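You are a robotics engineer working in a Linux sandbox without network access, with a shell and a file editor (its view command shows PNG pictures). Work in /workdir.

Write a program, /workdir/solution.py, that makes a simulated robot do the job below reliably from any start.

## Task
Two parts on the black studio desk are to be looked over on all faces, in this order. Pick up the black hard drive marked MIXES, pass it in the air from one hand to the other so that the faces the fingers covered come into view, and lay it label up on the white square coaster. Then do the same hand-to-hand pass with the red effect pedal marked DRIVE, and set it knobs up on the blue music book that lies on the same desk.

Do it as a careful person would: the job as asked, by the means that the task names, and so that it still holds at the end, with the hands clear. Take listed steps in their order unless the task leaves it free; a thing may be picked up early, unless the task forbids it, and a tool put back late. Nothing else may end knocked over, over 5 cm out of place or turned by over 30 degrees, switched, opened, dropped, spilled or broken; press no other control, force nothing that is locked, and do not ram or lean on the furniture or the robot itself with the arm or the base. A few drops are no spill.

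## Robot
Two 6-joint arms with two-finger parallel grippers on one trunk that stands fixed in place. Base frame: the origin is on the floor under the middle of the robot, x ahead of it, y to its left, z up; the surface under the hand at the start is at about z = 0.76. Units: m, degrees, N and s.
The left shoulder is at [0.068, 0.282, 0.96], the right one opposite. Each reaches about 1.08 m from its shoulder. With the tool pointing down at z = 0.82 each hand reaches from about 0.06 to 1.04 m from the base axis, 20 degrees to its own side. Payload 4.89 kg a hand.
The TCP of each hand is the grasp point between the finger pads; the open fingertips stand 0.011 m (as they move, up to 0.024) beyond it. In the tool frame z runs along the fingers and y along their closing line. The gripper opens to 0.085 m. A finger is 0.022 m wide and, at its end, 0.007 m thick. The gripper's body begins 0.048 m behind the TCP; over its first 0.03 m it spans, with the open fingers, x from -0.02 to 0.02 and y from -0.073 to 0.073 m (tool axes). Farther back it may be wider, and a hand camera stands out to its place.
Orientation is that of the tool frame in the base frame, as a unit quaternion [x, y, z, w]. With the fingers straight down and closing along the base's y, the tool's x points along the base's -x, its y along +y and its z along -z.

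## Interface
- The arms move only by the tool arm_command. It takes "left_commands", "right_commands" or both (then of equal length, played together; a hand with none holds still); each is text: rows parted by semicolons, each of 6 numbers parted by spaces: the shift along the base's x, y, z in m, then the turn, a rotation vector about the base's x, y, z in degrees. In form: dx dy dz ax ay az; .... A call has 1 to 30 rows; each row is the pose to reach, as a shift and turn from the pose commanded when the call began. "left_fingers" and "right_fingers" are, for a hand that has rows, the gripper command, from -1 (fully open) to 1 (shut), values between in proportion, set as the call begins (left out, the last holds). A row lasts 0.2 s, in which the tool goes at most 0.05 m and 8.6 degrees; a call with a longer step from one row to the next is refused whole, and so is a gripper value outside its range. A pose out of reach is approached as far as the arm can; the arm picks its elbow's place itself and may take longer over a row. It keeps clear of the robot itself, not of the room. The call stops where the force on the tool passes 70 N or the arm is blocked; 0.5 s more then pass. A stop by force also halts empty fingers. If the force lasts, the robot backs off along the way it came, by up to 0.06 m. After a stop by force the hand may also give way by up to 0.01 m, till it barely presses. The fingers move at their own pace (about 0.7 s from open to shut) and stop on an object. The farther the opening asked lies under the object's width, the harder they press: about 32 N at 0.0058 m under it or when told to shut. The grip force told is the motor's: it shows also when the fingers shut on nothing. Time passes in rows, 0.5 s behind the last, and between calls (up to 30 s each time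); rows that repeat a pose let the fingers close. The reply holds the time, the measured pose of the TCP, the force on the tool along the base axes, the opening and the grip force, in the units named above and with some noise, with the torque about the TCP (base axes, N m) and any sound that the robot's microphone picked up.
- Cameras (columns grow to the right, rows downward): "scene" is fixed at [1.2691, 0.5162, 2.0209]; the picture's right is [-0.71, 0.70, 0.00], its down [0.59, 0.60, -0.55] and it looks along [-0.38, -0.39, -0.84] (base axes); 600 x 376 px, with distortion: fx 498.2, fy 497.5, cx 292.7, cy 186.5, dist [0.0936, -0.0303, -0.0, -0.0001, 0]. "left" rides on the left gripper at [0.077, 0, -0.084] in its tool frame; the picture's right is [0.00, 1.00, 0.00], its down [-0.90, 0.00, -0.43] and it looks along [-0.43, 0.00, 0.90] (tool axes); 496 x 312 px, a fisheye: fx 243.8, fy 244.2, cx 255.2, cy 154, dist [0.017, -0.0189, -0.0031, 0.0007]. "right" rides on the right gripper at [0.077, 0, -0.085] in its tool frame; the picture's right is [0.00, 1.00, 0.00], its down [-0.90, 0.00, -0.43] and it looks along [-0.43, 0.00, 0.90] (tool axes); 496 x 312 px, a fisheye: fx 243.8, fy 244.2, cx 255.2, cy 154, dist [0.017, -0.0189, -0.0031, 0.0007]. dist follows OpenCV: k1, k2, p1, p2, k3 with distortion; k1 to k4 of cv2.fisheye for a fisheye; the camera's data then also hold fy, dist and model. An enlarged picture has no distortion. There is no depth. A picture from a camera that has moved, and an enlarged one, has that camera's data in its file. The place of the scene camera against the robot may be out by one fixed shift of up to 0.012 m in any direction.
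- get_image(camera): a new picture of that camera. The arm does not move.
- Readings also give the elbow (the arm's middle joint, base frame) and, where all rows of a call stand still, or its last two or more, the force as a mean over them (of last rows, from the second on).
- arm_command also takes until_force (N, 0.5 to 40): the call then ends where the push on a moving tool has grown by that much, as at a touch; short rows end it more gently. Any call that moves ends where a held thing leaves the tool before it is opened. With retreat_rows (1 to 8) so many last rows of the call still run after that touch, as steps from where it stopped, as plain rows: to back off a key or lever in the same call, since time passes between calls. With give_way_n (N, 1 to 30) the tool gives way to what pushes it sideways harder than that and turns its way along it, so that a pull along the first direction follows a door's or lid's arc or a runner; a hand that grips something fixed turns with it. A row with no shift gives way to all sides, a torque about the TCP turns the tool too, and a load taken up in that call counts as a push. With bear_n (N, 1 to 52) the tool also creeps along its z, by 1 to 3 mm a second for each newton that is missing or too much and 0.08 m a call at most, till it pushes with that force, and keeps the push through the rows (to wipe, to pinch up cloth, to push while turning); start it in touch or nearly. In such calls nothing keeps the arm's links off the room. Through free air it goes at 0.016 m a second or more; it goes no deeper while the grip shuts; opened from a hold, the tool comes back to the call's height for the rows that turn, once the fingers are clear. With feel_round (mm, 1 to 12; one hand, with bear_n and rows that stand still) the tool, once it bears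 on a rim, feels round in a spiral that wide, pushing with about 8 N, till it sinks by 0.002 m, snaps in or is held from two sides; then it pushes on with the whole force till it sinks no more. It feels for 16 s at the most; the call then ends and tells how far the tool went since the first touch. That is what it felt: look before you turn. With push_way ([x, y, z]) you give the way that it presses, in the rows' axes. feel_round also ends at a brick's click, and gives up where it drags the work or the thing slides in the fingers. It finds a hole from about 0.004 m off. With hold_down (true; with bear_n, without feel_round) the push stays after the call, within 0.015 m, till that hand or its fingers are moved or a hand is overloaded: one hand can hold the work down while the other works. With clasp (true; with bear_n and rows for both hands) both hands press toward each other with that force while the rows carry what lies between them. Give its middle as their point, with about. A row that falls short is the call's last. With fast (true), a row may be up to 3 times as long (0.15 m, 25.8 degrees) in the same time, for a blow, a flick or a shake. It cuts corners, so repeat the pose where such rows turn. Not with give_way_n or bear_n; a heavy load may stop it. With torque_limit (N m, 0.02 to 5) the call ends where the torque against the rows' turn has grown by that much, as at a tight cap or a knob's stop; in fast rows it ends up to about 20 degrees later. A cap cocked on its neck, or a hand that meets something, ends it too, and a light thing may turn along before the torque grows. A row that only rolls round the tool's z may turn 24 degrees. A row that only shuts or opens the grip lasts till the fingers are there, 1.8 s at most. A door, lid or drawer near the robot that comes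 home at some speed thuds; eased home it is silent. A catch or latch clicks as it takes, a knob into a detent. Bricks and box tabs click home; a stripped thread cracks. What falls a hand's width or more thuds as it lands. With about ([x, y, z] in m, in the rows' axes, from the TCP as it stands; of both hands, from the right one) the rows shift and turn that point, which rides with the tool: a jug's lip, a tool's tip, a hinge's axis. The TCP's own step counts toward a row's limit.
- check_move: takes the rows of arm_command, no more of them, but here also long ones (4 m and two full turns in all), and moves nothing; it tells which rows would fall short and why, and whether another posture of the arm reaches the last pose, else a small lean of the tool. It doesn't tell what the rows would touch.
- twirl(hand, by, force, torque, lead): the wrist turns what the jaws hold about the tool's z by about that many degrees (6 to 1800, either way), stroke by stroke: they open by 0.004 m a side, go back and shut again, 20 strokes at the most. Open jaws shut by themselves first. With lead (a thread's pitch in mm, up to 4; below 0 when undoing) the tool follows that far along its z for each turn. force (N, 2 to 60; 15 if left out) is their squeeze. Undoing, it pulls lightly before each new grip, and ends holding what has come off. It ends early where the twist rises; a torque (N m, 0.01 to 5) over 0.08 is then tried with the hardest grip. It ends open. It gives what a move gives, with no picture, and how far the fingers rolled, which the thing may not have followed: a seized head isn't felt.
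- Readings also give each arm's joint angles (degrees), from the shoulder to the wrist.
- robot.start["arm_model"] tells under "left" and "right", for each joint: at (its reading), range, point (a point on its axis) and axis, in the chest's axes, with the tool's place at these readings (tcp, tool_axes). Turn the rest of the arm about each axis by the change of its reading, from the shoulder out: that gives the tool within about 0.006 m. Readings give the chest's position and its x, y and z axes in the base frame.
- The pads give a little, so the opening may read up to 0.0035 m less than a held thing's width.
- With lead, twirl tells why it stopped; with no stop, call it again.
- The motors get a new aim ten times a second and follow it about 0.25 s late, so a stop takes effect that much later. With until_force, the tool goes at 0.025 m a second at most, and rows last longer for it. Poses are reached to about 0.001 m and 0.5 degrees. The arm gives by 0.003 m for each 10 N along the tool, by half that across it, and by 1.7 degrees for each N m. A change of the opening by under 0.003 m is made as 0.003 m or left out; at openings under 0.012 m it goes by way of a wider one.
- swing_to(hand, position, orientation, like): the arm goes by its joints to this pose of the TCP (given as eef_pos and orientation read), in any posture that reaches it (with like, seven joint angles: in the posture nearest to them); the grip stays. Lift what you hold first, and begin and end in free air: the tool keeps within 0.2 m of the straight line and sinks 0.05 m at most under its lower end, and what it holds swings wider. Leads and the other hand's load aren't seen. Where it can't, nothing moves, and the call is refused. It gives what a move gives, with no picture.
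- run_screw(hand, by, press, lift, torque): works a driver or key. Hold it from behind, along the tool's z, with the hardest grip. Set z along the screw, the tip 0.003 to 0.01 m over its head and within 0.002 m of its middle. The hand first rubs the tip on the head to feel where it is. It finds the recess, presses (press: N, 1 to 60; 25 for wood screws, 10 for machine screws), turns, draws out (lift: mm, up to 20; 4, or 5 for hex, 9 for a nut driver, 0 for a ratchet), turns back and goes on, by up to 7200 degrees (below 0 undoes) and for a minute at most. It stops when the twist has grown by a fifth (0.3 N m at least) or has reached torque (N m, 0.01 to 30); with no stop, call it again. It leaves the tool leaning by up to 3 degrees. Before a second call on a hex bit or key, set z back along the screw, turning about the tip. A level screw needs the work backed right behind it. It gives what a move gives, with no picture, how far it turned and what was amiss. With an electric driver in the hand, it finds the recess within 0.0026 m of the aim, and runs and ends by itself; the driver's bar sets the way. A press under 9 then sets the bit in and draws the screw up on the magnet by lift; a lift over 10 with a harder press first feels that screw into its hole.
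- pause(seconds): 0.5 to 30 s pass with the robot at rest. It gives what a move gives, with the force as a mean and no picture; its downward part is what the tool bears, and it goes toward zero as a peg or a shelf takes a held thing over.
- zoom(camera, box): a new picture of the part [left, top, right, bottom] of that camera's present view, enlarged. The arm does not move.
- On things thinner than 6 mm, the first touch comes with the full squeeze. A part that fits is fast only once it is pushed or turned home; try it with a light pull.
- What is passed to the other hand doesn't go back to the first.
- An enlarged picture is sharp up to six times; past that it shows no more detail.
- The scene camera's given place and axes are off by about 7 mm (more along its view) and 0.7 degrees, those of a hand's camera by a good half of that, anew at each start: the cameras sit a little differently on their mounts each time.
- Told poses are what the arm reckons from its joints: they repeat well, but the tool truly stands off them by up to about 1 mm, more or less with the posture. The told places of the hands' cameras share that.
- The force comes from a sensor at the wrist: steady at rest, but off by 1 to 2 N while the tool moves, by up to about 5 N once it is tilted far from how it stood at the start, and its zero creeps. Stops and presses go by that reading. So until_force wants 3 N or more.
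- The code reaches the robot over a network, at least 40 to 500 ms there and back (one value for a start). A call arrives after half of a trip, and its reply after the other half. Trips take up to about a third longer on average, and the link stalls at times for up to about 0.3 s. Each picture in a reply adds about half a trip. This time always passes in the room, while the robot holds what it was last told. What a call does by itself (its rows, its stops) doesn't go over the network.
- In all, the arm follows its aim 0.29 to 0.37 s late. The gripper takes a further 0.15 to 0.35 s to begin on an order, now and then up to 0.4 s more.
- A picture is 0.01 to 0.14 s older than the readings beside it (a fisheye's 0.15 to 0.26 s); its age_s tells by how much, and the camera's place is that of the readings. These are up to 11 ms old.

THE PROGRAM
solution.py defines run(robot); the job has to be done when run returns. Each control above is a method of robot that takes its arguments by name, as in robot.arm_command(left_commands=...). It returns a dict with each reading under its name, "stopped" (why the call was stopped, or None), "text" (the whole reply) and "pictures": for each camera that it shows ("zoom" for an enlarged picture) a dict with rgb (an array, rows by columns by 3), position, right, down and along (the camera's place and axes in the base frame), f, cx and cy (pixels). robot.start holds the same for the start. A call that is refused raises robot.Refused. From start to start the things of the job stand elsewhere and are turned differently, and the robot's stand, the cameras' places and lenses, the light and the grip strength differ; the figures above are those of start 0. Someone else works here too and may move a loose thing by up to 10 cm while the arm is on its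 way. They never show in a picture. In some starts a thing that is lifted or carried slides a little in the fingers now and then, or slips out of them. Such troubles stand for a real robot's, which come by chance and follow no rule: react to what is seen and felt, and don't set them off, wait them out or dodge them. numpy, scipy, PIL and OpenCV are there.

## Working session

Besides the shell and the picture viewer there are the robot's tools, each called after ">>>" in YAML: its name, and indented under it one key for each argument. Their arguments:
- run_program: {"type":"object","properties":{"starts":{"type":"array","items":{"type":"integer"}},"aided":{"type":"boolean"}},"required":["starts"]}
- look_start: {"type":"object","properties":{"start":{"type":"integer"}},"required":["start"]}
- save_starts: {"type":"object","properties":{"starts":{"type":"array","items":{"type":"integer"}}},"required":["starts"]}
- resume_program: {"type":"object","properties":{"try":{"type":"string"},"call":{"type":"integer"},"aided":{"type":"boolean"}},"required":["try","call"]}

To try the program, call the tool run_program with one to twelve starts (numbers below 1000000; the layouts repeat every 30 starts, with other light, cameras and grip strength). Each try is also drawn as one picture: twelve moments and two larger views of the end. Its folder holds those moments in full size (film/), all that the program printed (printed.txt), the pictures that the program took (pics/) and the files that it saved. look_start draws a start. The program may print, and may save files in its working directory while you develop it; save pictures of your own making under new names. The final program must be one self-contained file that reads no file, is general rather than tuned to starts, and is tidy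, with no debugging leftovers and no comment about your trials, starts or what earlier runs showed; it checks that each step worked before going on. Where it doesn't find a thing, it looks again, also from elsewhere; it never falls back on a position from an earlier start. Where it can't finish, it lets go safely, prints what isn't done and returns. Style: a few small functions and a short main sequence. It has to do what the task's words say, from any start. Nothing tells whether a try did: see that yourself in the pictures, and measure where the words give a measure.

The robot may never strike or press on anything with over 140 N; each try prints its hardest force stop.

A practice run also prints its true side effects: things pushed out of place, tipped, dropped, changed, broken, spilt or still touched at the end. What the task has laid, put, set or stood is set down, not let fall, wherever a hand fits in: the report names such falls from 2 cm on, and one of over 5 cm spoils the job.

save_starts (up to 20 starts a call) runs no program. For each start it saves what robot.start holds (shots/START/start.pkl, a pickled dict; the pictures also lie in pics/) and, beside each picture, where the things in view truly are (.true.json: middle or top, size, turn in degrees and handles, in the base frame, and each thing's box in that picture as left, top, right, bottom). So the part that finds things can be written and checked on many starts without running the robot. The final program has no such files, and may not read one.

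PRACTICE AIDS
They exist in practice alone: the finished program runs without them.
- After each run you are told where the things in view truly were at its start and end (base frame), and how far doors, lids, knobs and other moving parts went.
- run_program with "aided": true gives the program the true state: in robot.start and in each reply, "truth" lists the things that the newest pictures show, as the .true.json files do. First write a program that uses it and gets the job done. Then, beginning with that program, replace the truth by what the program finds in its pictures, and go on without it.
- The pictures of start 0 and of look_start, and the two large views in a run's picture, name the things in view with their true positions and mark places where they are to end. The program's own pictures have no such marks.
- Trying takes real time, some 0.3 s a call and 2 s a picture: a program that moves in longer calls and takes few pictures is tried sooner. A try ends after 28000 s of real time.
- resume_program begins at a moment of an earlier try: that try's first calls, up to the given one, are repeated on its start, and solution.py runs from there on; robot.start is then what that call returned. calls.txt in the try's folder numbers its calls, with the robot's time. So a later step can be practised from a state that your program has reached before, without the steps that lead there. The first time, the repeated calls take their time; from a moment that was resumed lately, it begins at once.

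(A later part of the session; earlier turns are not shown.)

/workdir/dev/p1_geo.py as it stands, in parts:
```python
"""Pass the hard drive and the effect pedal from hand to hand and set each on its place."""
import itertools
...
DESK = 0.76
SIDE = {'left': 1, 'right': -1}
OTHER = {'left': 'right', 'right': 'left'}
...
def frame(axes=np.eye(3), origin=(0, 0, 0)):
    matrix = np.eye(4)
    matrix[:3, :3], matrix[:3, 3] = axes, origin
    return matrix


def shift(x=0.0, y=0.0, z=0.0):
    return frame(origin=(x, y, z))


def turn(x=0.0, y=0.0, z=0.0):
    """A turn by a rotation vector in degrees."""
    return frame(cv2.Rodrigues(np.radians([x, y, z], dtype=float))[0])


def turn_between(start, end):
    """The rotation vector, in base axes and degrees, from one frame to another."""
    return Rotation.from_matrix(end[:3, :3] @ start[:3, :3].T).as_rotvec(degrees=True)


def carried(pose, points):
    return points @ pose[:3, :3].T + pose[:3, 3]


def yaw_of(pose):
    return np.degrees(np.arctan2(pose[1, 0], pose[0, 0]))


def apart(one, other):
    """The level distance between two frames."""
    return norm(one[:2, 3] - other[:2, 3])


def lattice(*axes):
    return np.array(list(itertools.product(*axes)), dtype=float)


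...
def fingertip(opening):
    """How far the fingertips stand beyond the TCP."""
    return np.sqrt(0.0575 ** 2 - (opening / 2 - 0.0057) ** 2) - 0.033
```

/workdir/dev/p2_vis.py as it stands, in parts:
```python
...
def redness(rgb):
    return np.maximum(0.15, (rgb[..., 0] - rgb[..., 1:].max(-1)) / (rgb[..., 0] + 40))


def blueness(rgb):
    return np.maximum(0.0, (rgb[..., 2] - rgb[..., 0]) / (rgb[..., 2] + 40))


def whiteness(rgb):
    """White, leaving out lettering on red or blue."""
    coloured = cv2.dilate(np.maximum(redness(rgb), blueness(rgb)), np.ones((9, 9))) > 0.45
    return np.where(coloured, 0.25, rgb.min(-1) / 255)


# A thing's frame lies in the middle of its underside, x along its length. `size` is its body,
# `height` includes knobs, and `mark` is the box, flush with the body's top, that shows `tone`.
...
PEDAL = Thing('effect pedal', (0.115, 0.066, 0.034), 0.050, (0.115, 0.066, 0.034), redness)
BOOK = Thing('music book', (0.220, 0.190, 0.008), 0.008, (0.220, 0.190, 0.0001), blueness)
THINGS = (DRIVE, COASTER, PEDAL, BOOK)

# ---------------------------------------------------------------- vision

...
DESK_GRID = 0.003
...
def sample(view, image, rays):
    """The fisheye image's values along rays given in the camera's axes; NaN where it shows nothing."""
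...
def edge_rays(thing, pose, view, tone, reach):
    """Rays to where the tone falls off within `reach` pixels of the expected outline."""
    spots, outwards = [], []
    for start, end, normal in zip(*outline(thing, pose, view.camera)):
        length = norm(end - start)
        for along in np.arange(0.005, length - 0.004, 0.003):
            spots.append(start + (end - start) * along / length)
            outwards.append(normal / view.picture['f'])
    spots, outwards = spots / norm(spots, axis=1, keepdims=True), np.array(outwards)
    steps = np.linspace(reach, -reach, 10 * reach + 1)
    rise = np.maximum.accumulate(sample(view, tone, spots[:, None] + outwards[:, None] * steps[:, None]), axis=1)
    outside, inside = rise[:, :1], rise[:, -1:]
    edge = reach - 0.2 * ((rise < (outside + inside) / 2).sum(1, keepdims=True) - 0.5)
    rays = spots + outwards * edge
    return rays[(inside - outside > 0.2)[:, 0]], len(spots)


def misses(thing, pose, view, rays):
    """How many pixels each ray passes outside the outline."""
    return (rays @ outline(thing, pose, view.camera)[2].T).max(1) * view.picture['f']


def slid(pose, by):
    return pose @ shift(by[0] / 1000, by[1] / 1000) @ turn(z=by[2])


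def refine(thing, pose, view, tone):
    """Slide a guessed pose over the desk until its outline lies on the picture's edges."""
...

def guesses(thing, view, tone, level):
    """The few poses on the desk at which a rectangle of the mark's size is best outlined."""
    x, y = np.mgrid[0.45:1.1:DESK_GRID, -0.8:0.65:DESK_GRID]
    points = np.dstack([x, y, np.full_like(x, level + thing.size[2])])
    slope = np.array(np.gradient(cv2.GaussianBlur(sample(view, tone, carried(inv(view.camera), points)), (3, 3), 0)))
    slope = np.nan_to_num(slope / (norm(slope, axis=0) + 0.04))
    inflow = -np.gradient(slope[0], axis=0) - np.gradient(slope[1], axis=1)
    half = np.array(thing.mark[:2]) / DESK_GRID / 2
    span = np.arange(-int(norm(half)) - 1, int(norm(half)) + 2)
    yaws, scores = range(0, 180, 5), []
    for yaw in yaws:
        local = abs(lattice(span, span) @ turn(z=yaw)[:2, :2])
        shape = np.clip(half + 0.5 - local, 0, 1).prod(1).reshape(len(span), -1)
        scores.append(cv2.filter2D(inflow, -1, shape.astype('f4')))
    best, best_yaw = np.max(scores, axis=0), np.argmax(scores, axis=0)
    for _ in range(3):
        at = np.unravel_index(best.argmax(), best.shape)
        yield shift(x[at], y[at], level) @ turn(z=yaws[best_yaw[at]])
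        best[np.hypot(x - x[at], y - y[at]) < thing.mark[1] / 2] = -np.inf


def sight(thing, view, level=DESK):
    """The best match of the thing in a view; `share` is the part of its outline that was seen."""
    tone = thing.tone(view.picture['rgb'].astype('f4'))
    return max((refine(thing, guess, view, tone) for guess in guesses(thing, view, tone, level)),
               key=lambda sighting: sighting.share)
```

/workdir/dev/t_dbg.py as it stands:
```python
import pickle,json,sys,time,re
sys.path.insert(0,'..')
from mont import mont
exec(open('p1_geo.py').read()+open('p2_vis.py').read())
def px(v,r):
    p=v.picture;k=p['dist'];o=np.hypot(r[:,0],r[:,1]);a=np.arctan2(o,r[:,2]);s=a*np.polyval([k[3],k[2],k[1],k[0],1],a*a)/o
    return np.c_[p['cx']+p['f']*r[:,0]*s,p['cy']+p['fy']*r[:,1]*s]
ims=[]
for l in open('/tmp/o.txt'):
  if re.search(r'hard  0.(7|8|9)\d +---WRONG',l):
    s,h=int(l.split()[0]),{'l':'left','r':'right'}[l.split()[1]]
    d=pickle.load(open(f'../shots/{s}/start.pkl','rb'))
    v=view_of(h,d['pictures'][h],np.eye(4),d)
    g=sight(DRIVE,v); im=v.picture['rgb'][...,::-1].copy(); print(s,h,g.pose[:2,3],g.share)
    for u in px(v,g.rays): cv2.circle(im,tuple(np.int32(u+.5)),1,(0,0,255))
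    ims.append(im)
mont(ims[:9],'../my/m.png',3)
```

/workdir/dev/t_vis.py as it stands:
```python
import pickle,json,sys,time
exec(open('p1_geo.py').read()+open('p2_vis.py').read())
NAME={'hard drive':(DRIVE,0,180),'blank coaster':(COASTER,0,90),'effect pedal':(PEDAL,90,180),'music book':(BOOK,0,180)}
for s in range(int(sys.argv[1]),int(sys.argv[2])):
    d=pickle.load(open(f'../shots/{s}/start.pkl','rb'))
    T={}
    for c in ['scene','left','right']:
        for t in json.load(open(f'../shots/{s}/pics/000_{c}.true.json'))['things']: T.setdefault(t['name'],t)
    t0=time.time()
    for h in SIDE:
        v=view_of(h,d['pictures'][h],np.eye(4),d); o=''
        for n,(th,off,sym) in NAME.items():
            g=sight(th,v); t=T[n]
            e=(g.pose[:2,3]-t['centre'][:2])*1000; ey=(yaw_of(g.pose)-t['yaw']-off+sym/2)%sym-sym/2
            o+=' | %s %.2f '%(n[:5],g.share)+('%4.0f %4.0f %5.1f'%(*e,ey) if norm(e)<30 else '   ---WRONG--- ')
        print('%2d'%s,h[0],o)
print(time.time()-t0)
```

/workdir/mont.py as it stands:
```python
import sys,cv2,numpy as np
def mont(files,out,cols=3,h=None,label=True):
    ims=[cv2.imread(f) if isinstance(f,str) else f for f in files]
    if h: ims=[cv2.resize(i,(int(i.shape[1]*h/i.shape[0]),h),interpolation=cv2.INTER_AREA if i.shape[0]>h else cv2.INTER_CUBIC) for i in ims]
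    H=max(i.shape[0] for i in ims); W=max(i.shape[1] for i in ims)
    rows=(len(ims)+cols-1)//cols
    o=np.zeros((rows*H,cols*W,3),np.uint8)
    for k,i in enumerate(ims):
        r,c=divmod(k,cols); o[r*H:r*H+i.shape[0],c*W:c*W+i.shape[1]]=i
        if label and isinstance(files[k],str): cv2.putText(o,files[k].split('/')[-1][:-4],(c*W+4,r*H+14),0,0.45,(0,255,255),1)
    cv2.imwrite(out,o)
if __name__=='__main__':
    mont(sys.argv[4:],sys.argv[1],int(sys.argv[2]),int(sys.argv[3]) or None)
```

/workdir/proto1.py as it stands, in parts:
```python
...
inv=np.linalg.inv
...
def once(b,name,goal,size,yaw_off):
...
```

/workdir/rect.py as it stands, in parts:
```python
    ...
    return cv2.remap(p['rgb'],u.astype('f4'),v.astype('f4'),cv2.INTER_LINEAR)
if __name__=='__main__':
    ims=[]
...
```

View /workdir/my/m.png

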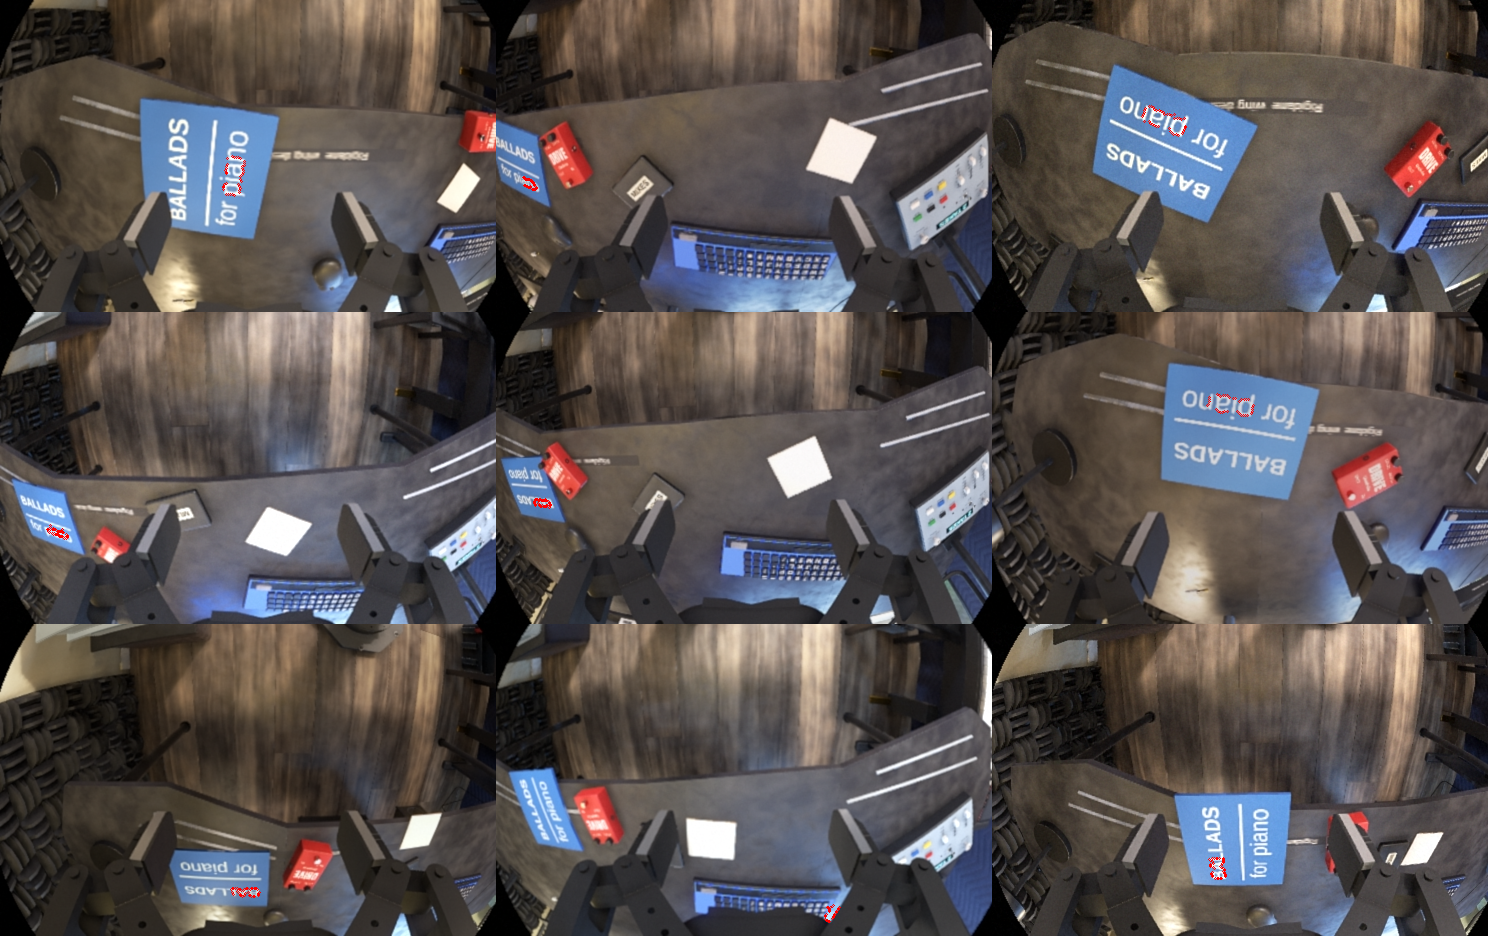

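```bash
cd /workdir/dev && python3 - <<'EOF'
s=open('p2_vis.py').read()
a=s.index("def whiteness"); b=s.index("# A thing's frame")
s=s[:a]+'''def whiteness(rgb):
    """Brightness, left unknown on red and blue so that lettering there shows no edge."""
    return np.where(np.maximum(redness(rgb), blueness(rgb)) > 0.4, np.nan, rgb.max(-1) / 255)


'''+s[b:]
s=s.replace("inside - outside > 0.2","inside - outside > 0.15")
open('p2_vis.py','w').write(s)
EOF
cat > st.py <<'EOF'
import re,collections
w=collections.defaultdict(list); r=collections.defaultdict(list)
for l in open('/tmp/o.txt'):
    for p in l.split('|')[1:]:
        n,sh=p.split()[:2]; (w if 'WRONG' in p else r)[n].append(float(sh))
for n in r: print(n,'wrong',sorted(w[n])[-6:],'right',sorted(r[n])[:14],len(r[n]))
EOF
python3 t_vis.py 0 30 > /tmp/o.txt; python3 st.py; python3 t_dbg.py
```

```text
hard wrong [0.67, 0.74, 0.76, 0.76, 0.8, 0.85] right [0.61, 0.7, 0.72, 0.76, 0.87, 1.0, 1.0, 1.0, 1.0, 1.0, 1.0, 1.0, 1.0, 1.0] 44
blank wrong [0.42, 0.43, 0.5, 0.51, 0.52, 0.57] right [0.44, 0.69, 0.69, 0.72, 0.78, 0.8, 0.86, 0.87, 0.92, 0.94, 0.96, 0.97, 0.97, 0.99] 40
effec wrong [0.0, 0.0] right [0.0, 0.0, 0.36, 0.41, 0.48, 0.52, 0.58, 0.59, 0.64, 0.67, 0.67, 0.68, 0.71, 0.73] 58
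music wrong [0.42, 0.44, 0.46, 0.46, 0.47, 0.47] right [0.41, 0.44, 0.45, 0.47, 0.47, 0.53, 0.53, 0.55, 0.57, 0.58, 0.65, 0.66, 0.74, 0.74] 42
3 right [ 1.1093376  -0.49579205] 0.7608695652173914
9 right [ 0.90505274 -0.2709845 ] 0.7608695652173914
16 left [0.49276645 0.05356759] 0.7391304347826086
19 right [ 0.98768603 -0.24490435] 0.8478260869565217
21 right [ 0.99202648 -0.53690229] 0.8043478260869565
```

```bash
cd /workdir/dev && sed -i 's/(inside - outside > 0.15)/(inside > 1.3 * outside + 0.12)/' p2_vis.py && python3 t_vis.py 0 30 > /tmp/o.txt; python3 st.py; python3 t_dbg.py
```

```text
hard wrong [0.54, 0.59, 0.67, 0.72, 0.74, 0.76] right [0.61, 0.7, 0.72, 0.76, 0.87, 1.0, 1.0, 1.0, 1.0, 1.0, 1.0, 1.0, 1.0, 1.0] 44
blank wrong [0.33, 0.34, 0.35, 0.42, 0.47, 0.5] right [0.44, 0.69, 0.69, 0.72, 0.77, 0.8, 0.85, 0.86, 0.92, 0.94, 0.96, 0.97, 0.97, 0.97] 40
effec wrong [0.0, 0.0] right [0.0, 0.0, 0.36, 0.41, 0.48, 0.51, 0.57, 0.58, 0.64, 0.67, 0.67, 0.68, 0.7, 0.73] 58
music wrong [0.41, 0.43, 0.44, 0.45, 0.46, 0.46] right [0.41, 0.44, 0.46, 0.47, 0.47, 0.53, 0.53, 0.55, 0.57, 0.58, 0.65, 0.66, 0.74, 0.74] 42
9 right [ 0.90571652 -0.27085357] 0.717391304347826
13 left [ 1.04179267 -0.52541918] 0.7608695652173914
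19 right [ 0.98812878 -0.24496825] 0.7391304347826086
```

```bash
cd /workdir/dev && python3 - <<'EOF'
s=open('p2_vis.py').read()
a=s.index("# A thing's frame"); b=s.index("# ---------------------------------------------------------------- vision")
s=s[:a]+'''# A thing's frame lies in the middle of its underside, x along its length. `size` is its body and
# `height` includes knobs. `mark` is the box, flush with the body's top, that shows `tone`; the
# thing counts as seen when the share `enough` of that box's outline is.
Thing = namedtuple('Thing', 'name size height mark tone enough')
COASTER = Thing('coaster', (0.095, 0.095, 0.004), 0.004, (0.095, 0.095, 0.0001), whiteness, 0.65)
BOOK = Thing('music book', (0.220, 0.190, 0.008), 0.008, (0.220, 0.190, 0.0001), blueness, 0.6)
DRIVE = Thing('hard drive', (0.110, 0.078, 0.015), 0.015, (0.061, 0.0225, 0.0001), whiteness, 0.85)
PEDAL = Thing('effect pedal', (0.115, 0.066, 0.034), 0.050, (0.115, 0.066, 0.034), redness, 0.6)
THINGS = (COASTER, BOOK, DRIVE, PEDAL)


'''+s[b:]
a=s.index("def sight(")
s=s[:a]+'''def sight(thing, view, desk):
    """Where the view shows the thing, or None. Where it was last seen, it may be partly covered."""
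    tone = thing.tone(view.picture['rgb'].astype('f4'))
    known = [desk.poses[thing]] if thing in desk.poses else []
    found = max((refine(thing, desk.resting(thing, guess), view, tone) for guess in [*known, *guesses(thing, view, tone)]),
                key=lambda sighting: sighting.share)
    in_place = known and apart(found.pose, known[0]) < 0.015
    return found if found.share >= (0.6 * thing.enough if in_place else thing.enough) else None


def mount_errors(sightings):
    """How each camera sits on its hand: the corrections with which all sightings agree best."""
    best = {sighting.thing: sighting.pose for sighting in sorted(sightings, key=lambda sighting: sighting.share)}

    def mounts(p):
        return {hand: shift(*m[:3] * 0.003) @ turn(*m[3:] * 0.3) for hand, m in zip(SIDE, p[:12].reshape(2, 6))}

    def disagreement(p):
        mount, own = mounts(p), dict(zip(best, p[12:].reshape(-1, 4)))
        return np.concatenate([p[:12]] + [
            misses(thing, slid(best[thing], own[thing]), view._replace(camera=view.camera @ mount[view.hand]), rays)
            - own[thing][3] for thing, view, _, rays, _ in sightings])

    values = np.zeros(12 + 4 * len(best))
    for loss in ('soft_l1', 'cauchy'):
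        values = least_squares(disagreement, values, loss=loss, f_scale=0.7, ftol=1e-4).x
    return mounts(values)


def front_edge(views, poses):
    """The x of the desk's front edge: the strongest line across the views just short of the things."""
    nearest = min(pose[0, 3] for pose in poses)
    x, y = np.mgrid[nearest - 0.2:nearest + 0.01:DESK_GRID, -0.3:0.2:DESK_GRID]
    points = np.dstack([x, y, np.full_like(x, DESK)])
    colours = np.hstack([np.dstack([sample(view, view.picture['rgb'][..., c], carried(inv(view.camera), points))
                                    for c in range(3)]) for view in views])
    change = norm(np.log((colours[2:] + 10) / (colours[:-2] + 10)), axis=-1)
    return x[1 + np.ma.median(np.ma.masked_invalid(change), axis=1).argmax(), 0]

'''
s=s.replace("def guesses(thing, view, tone, level):","def guesses(thing, view, tone):").replace("level + thing.size[2]","DESK + thing.size[2]").replace("shift(x[at], y[at], level)","shift(x[at], y[at], DESK)")
open('p2_vis.py','w').write(s)
EOF
cat > p3_plan.py <<'EOF'

# ---------------------------------------------------------------- room and reach

FULL_OPENING = 0.0853
TILT = 32           # a part is passed and laid down tipped by this much about its length
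CARRY_GAP = 0.03    # parts are carried low, so that one that slips does not fall far
TRAVEL_GAP = 0.07
HOVER = shift(z=0.1)

# `grip` is the tool's frame in the part's. `side` is the long side (+1 or -1) from which the
# fingers hold top and bottom, or 0 when they come from above and hold the two long sides.
Hold = namedtuple('Hold', 'part grip side')


class Desk:
    """What is known to lie on the desk. Behind the front strip, gear is taken to stand everywhere."""

    def __init__(self):
        self.poses = {}
        self.edge = 1.0

    def heights(self, points, without=None):
        depth = points[:, 0] - self.edge
        gear = np.select([depth > 0.42, depth > 0.22], [0.6, 0.04])
        top = np.full(len(points), DESK)
        for thing, pose in self.poses.items():
            outside = (abs(carried(inv(pose), points)[:, :2]) - np.array(thing.size[:2]) / 2).max(1)
            gear[outside < 0.025] = 0
            if thing is not without:
                top[outside < 0.002] = np.maximum(top[outside < 0.002], pose[2, 3] + thing.height)
        return np.maximum(top, DESK + gear)

    def gap(self, pose, points, without=None):
        """The least height of the points, given in `pose`, over whatever lies under them."""
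        points = carried(pose, points)
        return (points[:, 2] - self.heights(points, without)).min()

    def resting(self, thing, pose):
        """The pose at the height of what bears the thing there: the desk or a flatter thing."""
        under = [other.height for other, at in self.poses.items() if other.height < thing.height
                 and (abs((inv(at) @ pose)[:2, 3]) < np.array(other.size[:2]) / 2).all()]
        return shift(pose[0, 3], pose[1, 3], DESK + max(under, default=0)) @ turn(z=yaw_of(pose))


def hand_points(opening):
    """Points on the outside of the fingers, gripper, camera and wrist, in the tool's frame."""
    ends, half = np.array([-1, 1]), opening / 2
    return np.vstack([lattice(ends * 0.011, np.r_[ends * half, ends * (half + 0.007)], [fingertip(opening)]),
                      lattice(ends * 0.016, ends * (half + 0.018), [-0.022]),
                      lattice(ends * 0.022, [-half - 0.031, 0, half + 0.031], [-0.048, -0.078]),
                      lattice([0.06, 0.1], ends * 0.025, [-0.07, -0.11]),
                      lattice([-0.05, 0, 0.05], [-0.05, 0, 0.05], [-0.13, -0.19, -0.25])])


def part_points(part):
    return lattice(np.linspace(-0.5, 0.5, 5), np.linspace(-0.5, 0.5, 3), [0]) * part.size


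def grip_width(hold):
    return hold.part.size[2 if hold.side else 1]


def strain(hand, poses):
    """How near tool poses take the arm to its limits: 0 at ease, infinite where it cannot go."""
    side, poses = SIDE[hand], np.asarray(poses)
    across, along = poses[..., :3, 0], poses[..., :3, 2]
    wrist = poses[..., :3, 3] - 0.242 * along - (0.06, 0.42 * side, 0.96)
    swing = np.arctan2(wrist[..., 1], wrist[..., 0]) + side * np.arcsin(np.minimum(1, 0.134 / norm(wrist[..., :2], axis=-1)))
    hinge = np.stack([-np.sin(swing), np.cos(swing), 0 * swing], -1)
    link = np.cross(along, hinge)
    link /= norm(link, axis=-1, keepdims=True)
    forearm_end = wrist - 0.1 * link + 0.134 * side * hinge
    reach = norm(forearm_end, axis=-1)
    bend = abs(np.degrees(np.arcsin((along * hinge).sum(-1))))
    roll = abs(np.degrees(np.arccos(np.clip(-(across * link).sum(-1), -1, 1))))
    possible = (reach < 0.808) & (bend < 68) & (roll < 165) & (forearm_end[..., 2] + 0.96 > DESK + 0.09)
    return np.where(possible, 30 * np.maximum(0, reach - 0.76) + (roll / 150) ** 4 + (bend / 70) ** 4, np.inf)


def glide(start, end, step=0.04, long_way=False):
    """Even rows from one pose to another, turning about the vertical and tipping at once."""
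    quaternion = Rotation.from_matrix(end[:3, :3] @ start[:3, :3].T).as_quat(canonical=True)
    yaw = np.degrees(2 * np.arctan2(quaternion[2], quaternion[3]))
    yaw -= 360 * np.sign(yaw) * long_way
    tip, way = turn_between(start, turn(z=-yaw) @ end), end[:3, 3] - start[:3, 3]
    count = int(np.ceil(max(norm(way) / step, np.hypot(yaw, norm(tip)) / 7.5, 1)))
    return [frame((turn(z=yaw * f) @ turn(*tip * f) @ start)[:3, :3], start[:3, 3] + way * f)
            for f in np.arange(1, count + 1) / count]


def route(desk, hand, start, end, hold=None):
    """Rows that take a hand, and what it holds, over everything on the way; None if the arm can't."""
    points, gap, part = hand_points(FULL_OPENING), TRAVEL_GAP, None
    if hold:
        points = np.vstack([hand_points(grip_width(hold)), carried(inv(hold.grip), part_points(hold.part))])
        gap, part = CARRY_GAP, hold.part
    for long_way in (False, True):
        path = [start] + glide(start, end, 0.035, long_way)
        lifts = np.pad([max(0, gap - desk.gap(pose, points, part)) for pose in path], 1)
        path = [shift(z=lifts[i:i + 3].max()) @ pose for i, pose in enumerate(path)] + [end]
        if lifts.max() < 0.15 and strain(hand, path[2:]).max() < np.inf:
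            stops = [start] + path
            return [row for a, b in zip(stops, path) if not np.allclose(a, b, atol=5e-4) for row in glide(a, b, 0.046)] or [end]
    return None


# ---------------------------------------------------------------- planning

Pass = namedtuple('Pass', 'giver first second meeting')


def side_holds(desk, hand, part, pose, offset):
    """(cost, hold, end) for the grips on the part's long sides, `offset` toward one end, that fit in."""
    _, width, thickness = part.size
    points = np.vstack([hand_points(width), hand_points(approach_opening(part))])
    for end, lean, flip in itertools.product((1, -1), (0, 15, 30, 45, 58), (0, 180)):
        slope = np.sin(np.radians(lean))
        grip = (shift(end * (offset - 0.008 * slope), 0, max(0.0025, thickness - 0.024) + 0.011 * slope)
                @ turn(y=180 + end * lean) @ turn(z=flip) @ shift(z=-fingertip(width)))
        lift = max(0, 0.002 - desk.gap(pose @ grip, points, part))
        grip = shift(z=lift) @ grip
        cost = strain(hand, [pose @ grip, HOVER @ pose @ grip]).max() + (lean / 40) ** 2 + 200 * lift
        if cost < np.inf and lift < thickness / 3 and (lean >= 15 or not offset) and (lean <= 30 or grip[2, 0] > 0):
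            yield cost, Hold(part, grip, 0), end


def approach_opening(part):
    return min(FULL_OPENING, part.size[1] + 0.014)


def face_hold(part, end, side, flip):
    """The grip on top and bottom, from one long side and toward the end that the other hand leaves free."""
    _, width, thickness = part.size
    return Hold(part, shift(-end * 0.018, side * (width / 2 - 0.021 + fingertip(thickness)), thickness / 2)
                @ turn(x=90 * side) @ turn(z=flip), side)


def tipping(part, side):
    """The turn that raises one long side of a part about the opposite bottom edge."""
    hinge = shift(y=-side * part.size[1] / 2)
    return hinge @ turn(x=side * TILT) @ inv(hinge)


def swing(yaws, from_yaw):
    return abs((np.asarray(yaws) - from_yaw + 180) % 360 - 180)


def landings(desk, hand, hold, place, from_yaw):
    """(cost, pose), best first, for the ways in which the hand can set its part on the middle of a place."""
    middle = shift(*desk.poses[place][:3, 3]) @ shift(z=place.height)
    points = hand_points(grip_width(hold) + (0.04 if hold.side else 0.007))
    found = []
    for yaw in range(0, 360, 10):
        pose = middle @ turn(z=yaw)
        tool = pose @ tipping(hold.part, hold.side) @ hold.grip
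        cost = strain(hand, [tool, shift(z=0.05) @ tool]).max() + swing(yaw, from_yaw) / 120 + 3 * max(0, 0.4 * abs(hold.side) - tool[0, 2])
        if cost < np.inf and desk.gap(tool, points, hold.part) > -0.002 and desk.gap(pose, part_points(hold.part), hold.part) > -0.002:
            found.append((cost, pose))
    return sorted(found, key=lambda option: option[0])


def meeting_spots(desk, part, pose):
    """(cost, flat pose) for places in the air over free desk where a part can change hands."""
    for y, yaw in itertools.product(np.arange(-0.25, 0.26, 0.05), range(0, 360, 15)):
        spot = shift(desk.edge + 0.125, y, DESK) @ turn(z=yaw)
        crowding = sum(max(0, 0.075 + norm(thing.size[:2]) / 2 - apart(spot, at)) * (10 + 400 * thing.height)
                       for thing, at in desk.poses.items() if thing is not part)
        yield crowding + 3 * apart(spot, pose) + 20 * y ** 2 + swing(yaw, yaw_of(pose)) / 90, spot


def pass_options(desk, part, pose, place):
    """(cost, plan) for the choices of hands, grips and meeting place that both arms can reach."""
    spot_costs, spots = map(np.array, zip(*meeting_spots(desk, part, pose)))
    for giver, taker in OTHER.items():
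        holds = list(side_holds(desk, giver, part, pose, 0.026))
        stretch = 15 * max(0, apart(desk.poses[place], shift(0.06, 0.42 * SIDE[taker])) - 0.8)
        for end, side, flip in itertools.product((1, -1), (1, -1), (0, 180)):
            second = face_hold(part, end, side, flip)
            lays = landings(desk, taker, second, place, 0)
            if not lays:
                continue
            meetings = shift(z=CARRY_GAP) @ spots @ tipping(part, side)
            takes = meetings @ second.grip
            costs = (spot_costs + stretch + strain(taker, takes) + strain(taker, takes @ shift(z=-0.1))
                     + [min(cost + (swing(yaw_of(lay), yaw_of(spot)) - swing(yaw_of(lay), 0)) / 120 for cost, lay in lays) for spot in spots[:24]] * (len(spots) // 24))
            for hold_cost, first, _ in (option for option in holds if option[2] == end):
                gives = meetings @ first.grip
                wrists_apart = SIDE[giver] * ((gives - takes) @ (0, 0, -0.24, 1))[:, 1]
                totals = hold_cost + costs + strain(giver, gives) + 15 * np.maximum(0, 0.28 - wrists_apart)
                for i in np.flatnonzero((totals < np.inf) & (wrists_apart > 0.12)):
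                    yield totals[i], Pass(giver, first, second, meetings[i])


def plan_pass(desk, part, pose, place):
    """The easiest pass whose ways are all free, with its cost; (inf, None) if there is none."""
    for cost, plan in sorted(pass_options(desk, part, pose, place), key=lambda option: option[0])[:60]:
        giver, first, second, meeting = plan
        lift = max(0, CARRY_GAP - desk.gap(meeting, part_points(part), part),
                   0.015 - desk.gap(meeting @ first.grip, hand_points(FULL_OPENING), part),
                   0.015 - desk.gap(meeting @ second.grip, hand_points(part.size[2] + 0.04), part))
        meeting = shift(z=lift) @ meeting
        if (lift < 0.015 and route(desk, giver, pose @ first.grip, meeting @ first.grip, first)
                and landing(desk, OTHER[giver], meeting @ second.grip, second, place) is not None):
            return cost, plan._replace(meeting=meeting)
    return np.inf, None


def landing(desk, hand, start, hold, place):
    """The best pose on the place to which the hand can carry its part from `start`, or None."""
    for _, pose in landings(desk, hand, hold, place, yaw_of(start @ inv(hold.grip))):
        if route(desk, hand, start, shift(z=CARRY_GAP) @ pose @ tipping(hold.part, hold.side) @ hold.grip, hold):
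            return pose
    return None

EOF
cat > lay.py <<'EOF'
import json,numpy as np
EDGE={}
def truth(s):
    T={}
    for c in ['scene','left','right']:
        for t in json.load(open(f'/workdir/shots/{s}/pics/000_{c}.true.json'))['things']: T.setdefault(t['name'],t)
    return T
def edge(s):
    T=truth(s)
    for n,x0 in (('keyboard enter button',0.841),('keyboard space button',0.866),('mixer delete button',0.757),('desk microphone',0.69)):
        if n in T: return round(0.56+T[n]['centre'][0]-x0,2)
    return {4:0.66,12:0.71,19:0.71,22:0.61}[s]
EOF
cat > t_plan.py <<'EOF'
import time,sys
from lay import *
exec(open('p1_geo.py').read()+open('p2_vis.py').read()+open('p3_plan.py').read())
NAME={'hard drive':(DRIVE,0),'blank coaster':(COASTER,0),'effect pedal':(PEDAL,90),'music book':(BOOK,0)}
def desk_of(s):
    T=truth(s); d=Desk(); d.edge=edge(s)
    for n,(th,off) in NAME.items(): d.poses[th]=shift(*T[n]['centre'][:2],DESK)@turn(z=T[n]['yaw']+off)
    return d
if __name__=='__main__':
  for s in range(30):
    d=desk_of(s); o='%2d e%.2f'%(s,d.edge); t0=time.time()
    for part,place in ((DRIVE,COASTER),(PEDAL,BOOK)):
        c,p=plan_pass(d,part,d.poses[part],place)
        if p:
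            lean=np.degrees(np.arccos(-p.first.grip[2,2])); tk=p.meeting@p.second.grip
            L=landing(d,OTHER[p.giver],tk,p.second,place); lt=L@tipping(part,p.second.side)@p.second.grip
            o+=' | %5.1f %s lean%2.0f y%+.2f z%.3f turn%4.0f head%4.0f lay%4.0f'%(c,p.giver[0],lean,p.meeting[1,3],p.meeting[2,3]-DESK,swing(yaw_of(p.meeting),yaw_of(d.poses[part])),np.degrees(np.arctan2(tk[1,2],tk[0,2])),np.degrees(np.arctan2(lt[1,2],lt[0,2])))
        else: o+=' |  none'+' '*50
        d.poses[part]=shift(z=place.height)@d.poses[place]
    print(o,'%.1fs'%(time.time()-t0))
EOF
python3 t_plan.py
```

```text
 0 e0.66 |   4.8 l lean15 y+0.10 z0.060 turn   2 head  45 lay  50 |   1.7 l lean15 y+0.00 z0.047 turn  60 head  30 lay  30 0.4s
 1 e0.56 |   1.5 r lean15 y+0.10 z0.051 turn  38 head -30 lay -30 |   1.6 l lean15 y+0.00 z0.047 turn  69 head  45 lay  30 0.4s
 2 e0.56 |   1.1 r lean15 y-0.00 z0.051 turn  27 head -30 lay -30 |   1.4 l lean15 y-0.10 z0.047 turn  13 head  30 lay  20 0.4s
 3 e0.56 |   1.6 r lean15 y+0.05 z0.060 turn  51 head -30 lay -30 |   1.3 l lean15 y-0.05 z0.047 turn  28 head  30 lay  30 0.4s
 4 e0.66 |   3.2 r lean15 y-0.05 z0.060 turn  37 head -30 lay -40 |   1.7 l lean15 y-0.05 z0.047 turn  28 head  30 lay  20 0.4s
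 5 e0.61 |   1.2 r lean15 y-0.00 z0.051 turn  47 head -45 lay -30 |   2.4 l lean15 y-0.05 z0.047 turn  89 head  45 lay  20 0.4s
 6 e0.56 |   1.1 r lean15 y+0.05 z0.051 turn  14 head -30 lay -20 |   1.0 l lean15 y-0.05 z0.047 turn   7 head  45 lay  20 0.5s
 7 e0.56 |   4.3 r lean30 y+0.19 z0.051 turn   8 head-105 lay -20 |   0.8 l lean15 y+0.05 z0.047 turn   4 head  45 lay  30 0.5s
 8 e0.56 |   0.7 r lean15 y-0.05 z0.051 turn   3 head -45 lay -40 |   2.3 l lean15 y-0.05 z0.047 turn  42 head  45 lay  20 0.5s
 9 e0.56 |   1.9 r lean15 y-0.00 z0.051 turn  71 head -30 lay -20 |   1.7 l lean15 y-0.05 z0.047 turn  64 head  45 lay  30 0.5s
10 e0.61 |   0.8 r lean15 y+0.05 z0.051 turn   4 head -30 lay -30 |   0.9 l lean15 y-0.05 z0.047 turn   2 head  30 lay  20 0.4s
11 e0.56 |   4.0 l lean15 y+0.15 z0.051 turn   9 head  45 lay  50 |   0.9 l lean15 y+0.00 z0.047 turn   6 head  45 lay  20 0.5s
12 e0.71 |   1.7 r lean15 y-0.05 z0.051 turn  62 head -45 lay -40 |  none                                                   0.3s
13 e0.56 |   1.7 r lean15 y-0.05 z0.051 turn  86 head -45 lay -40 |  none                                                   0.4s
14 e0.56 |   1.0 r lean15 y-0.00 z0.051 turn  26 head -30 lay -30 |   1.5 l lean15 y-0.10 z0.047 turn  29 head  30 lay  20 0.4s
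15 e0.61 |   1.8 r lean15 y+0.05 z0.051 turn  72 head -45 lay -30 |   1.1 l lean15 y-0.10 z0.047 turn   1 head  30 lay  20 0.4s
16 e0.61 |   1.1 l lean15 y+0.05 z0.051 turn   4 head  30 lay  30 |   7.0 l lean45 y-0.24 z0.047 turn  15 head  90 lay  60 0.5s
17 e0.56 |   1.4 r lean15 y+0.05 z0.051 turn  43 head -30 lay -30 |   1.2 l lean15 y-0.10 z0.047 turn  12 head  30 lay  20 0.5s
18 e0.56 |   1.5 r lean15 y-0.05 z0.051 turn  73 head -45 lay -40 |   1.9 l lean15 y-0.10 z0.047 turn   4 head  30 lay  10 0.4s
19 e0.71 |   1.5 r lean15 y-0.00 z0.051 turn  46 head -45 lay -40 |   1.7 l lean15 y-0.05 z0.047 turn  52 head  45 lay  30 0.4s
20 e0.56 |   1.3 r lean15 y-0.00 z0.051 turn  43 head -30 lay -30 |   1.6 l lean15 y-0.10 z0.047 turn  28 head  30 lay  20 0.5s
21 e0.56 |   0.9 r lean15 y+0.10 z0.051 turn   6 head -30 lay -30 |   1.5 l lean15 y-0.05 z0.047 turn  37 head  30 lay  20 0.5s
22 e0.61 |   0.9 r lean15 y+0.05 z0.051 turn   1 head -45 lay -30 |   1.8 l lean15 y-0.05 z0.047 turn  54 head  45 lay  20 0.4s
23 e0.61 |   1.7 r lean15 y+0.05 z0.051 turn  74 head -45 lay -30 |   1.8 l lean15 y-0.10 z0.047 turn  62 head  30 lay  20 0.4s
24 e0.56 |   1.5 r lean15 y-0.00 z0.051 turn  78 head -45 lay -40 |   3.6 l lean15 y-0.05 z0.047 turn  82 head  45 lay  10 0.4s
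25 e0.56 |   1.8 r lean15 y+0.05 z0.051 turn  48 head -30 lay -30 |   1.2 l lean15 y-0.05 z0.047 turn  24 head  30 lay  30 0.5s
26 e0.56 |   0.8 r lean15 y-0.00 z0.051 turn   4 head -45 lay -30 |   1.5 l lean15 y-0.05 z0.047 turn   3 head  45 lay  20 0.4s
27 e0.56 |   0.8 r lean15 y-0.00 z0.051 turn  13 head -30 lay -30 |   2.1 l lean15 y-0.10 z0.047 turn  54 head  30 lay  20 0.4s
28 e0.56 |   2.0 r lean15 y+0.05 z0.051 turn   3 head -45 lay -30 |   1.3 l lean15 y+0.10 z0.047 turn  18 head  30 lay  30 0.5s
29 e0.61 |   0.9 l lean15 y+0.00 z0.051 turn   8 head  45 lay  50 |   5.7 l lean45 y-0.10 z0.047 turn   7 head 105 lay  20 0.4s
```

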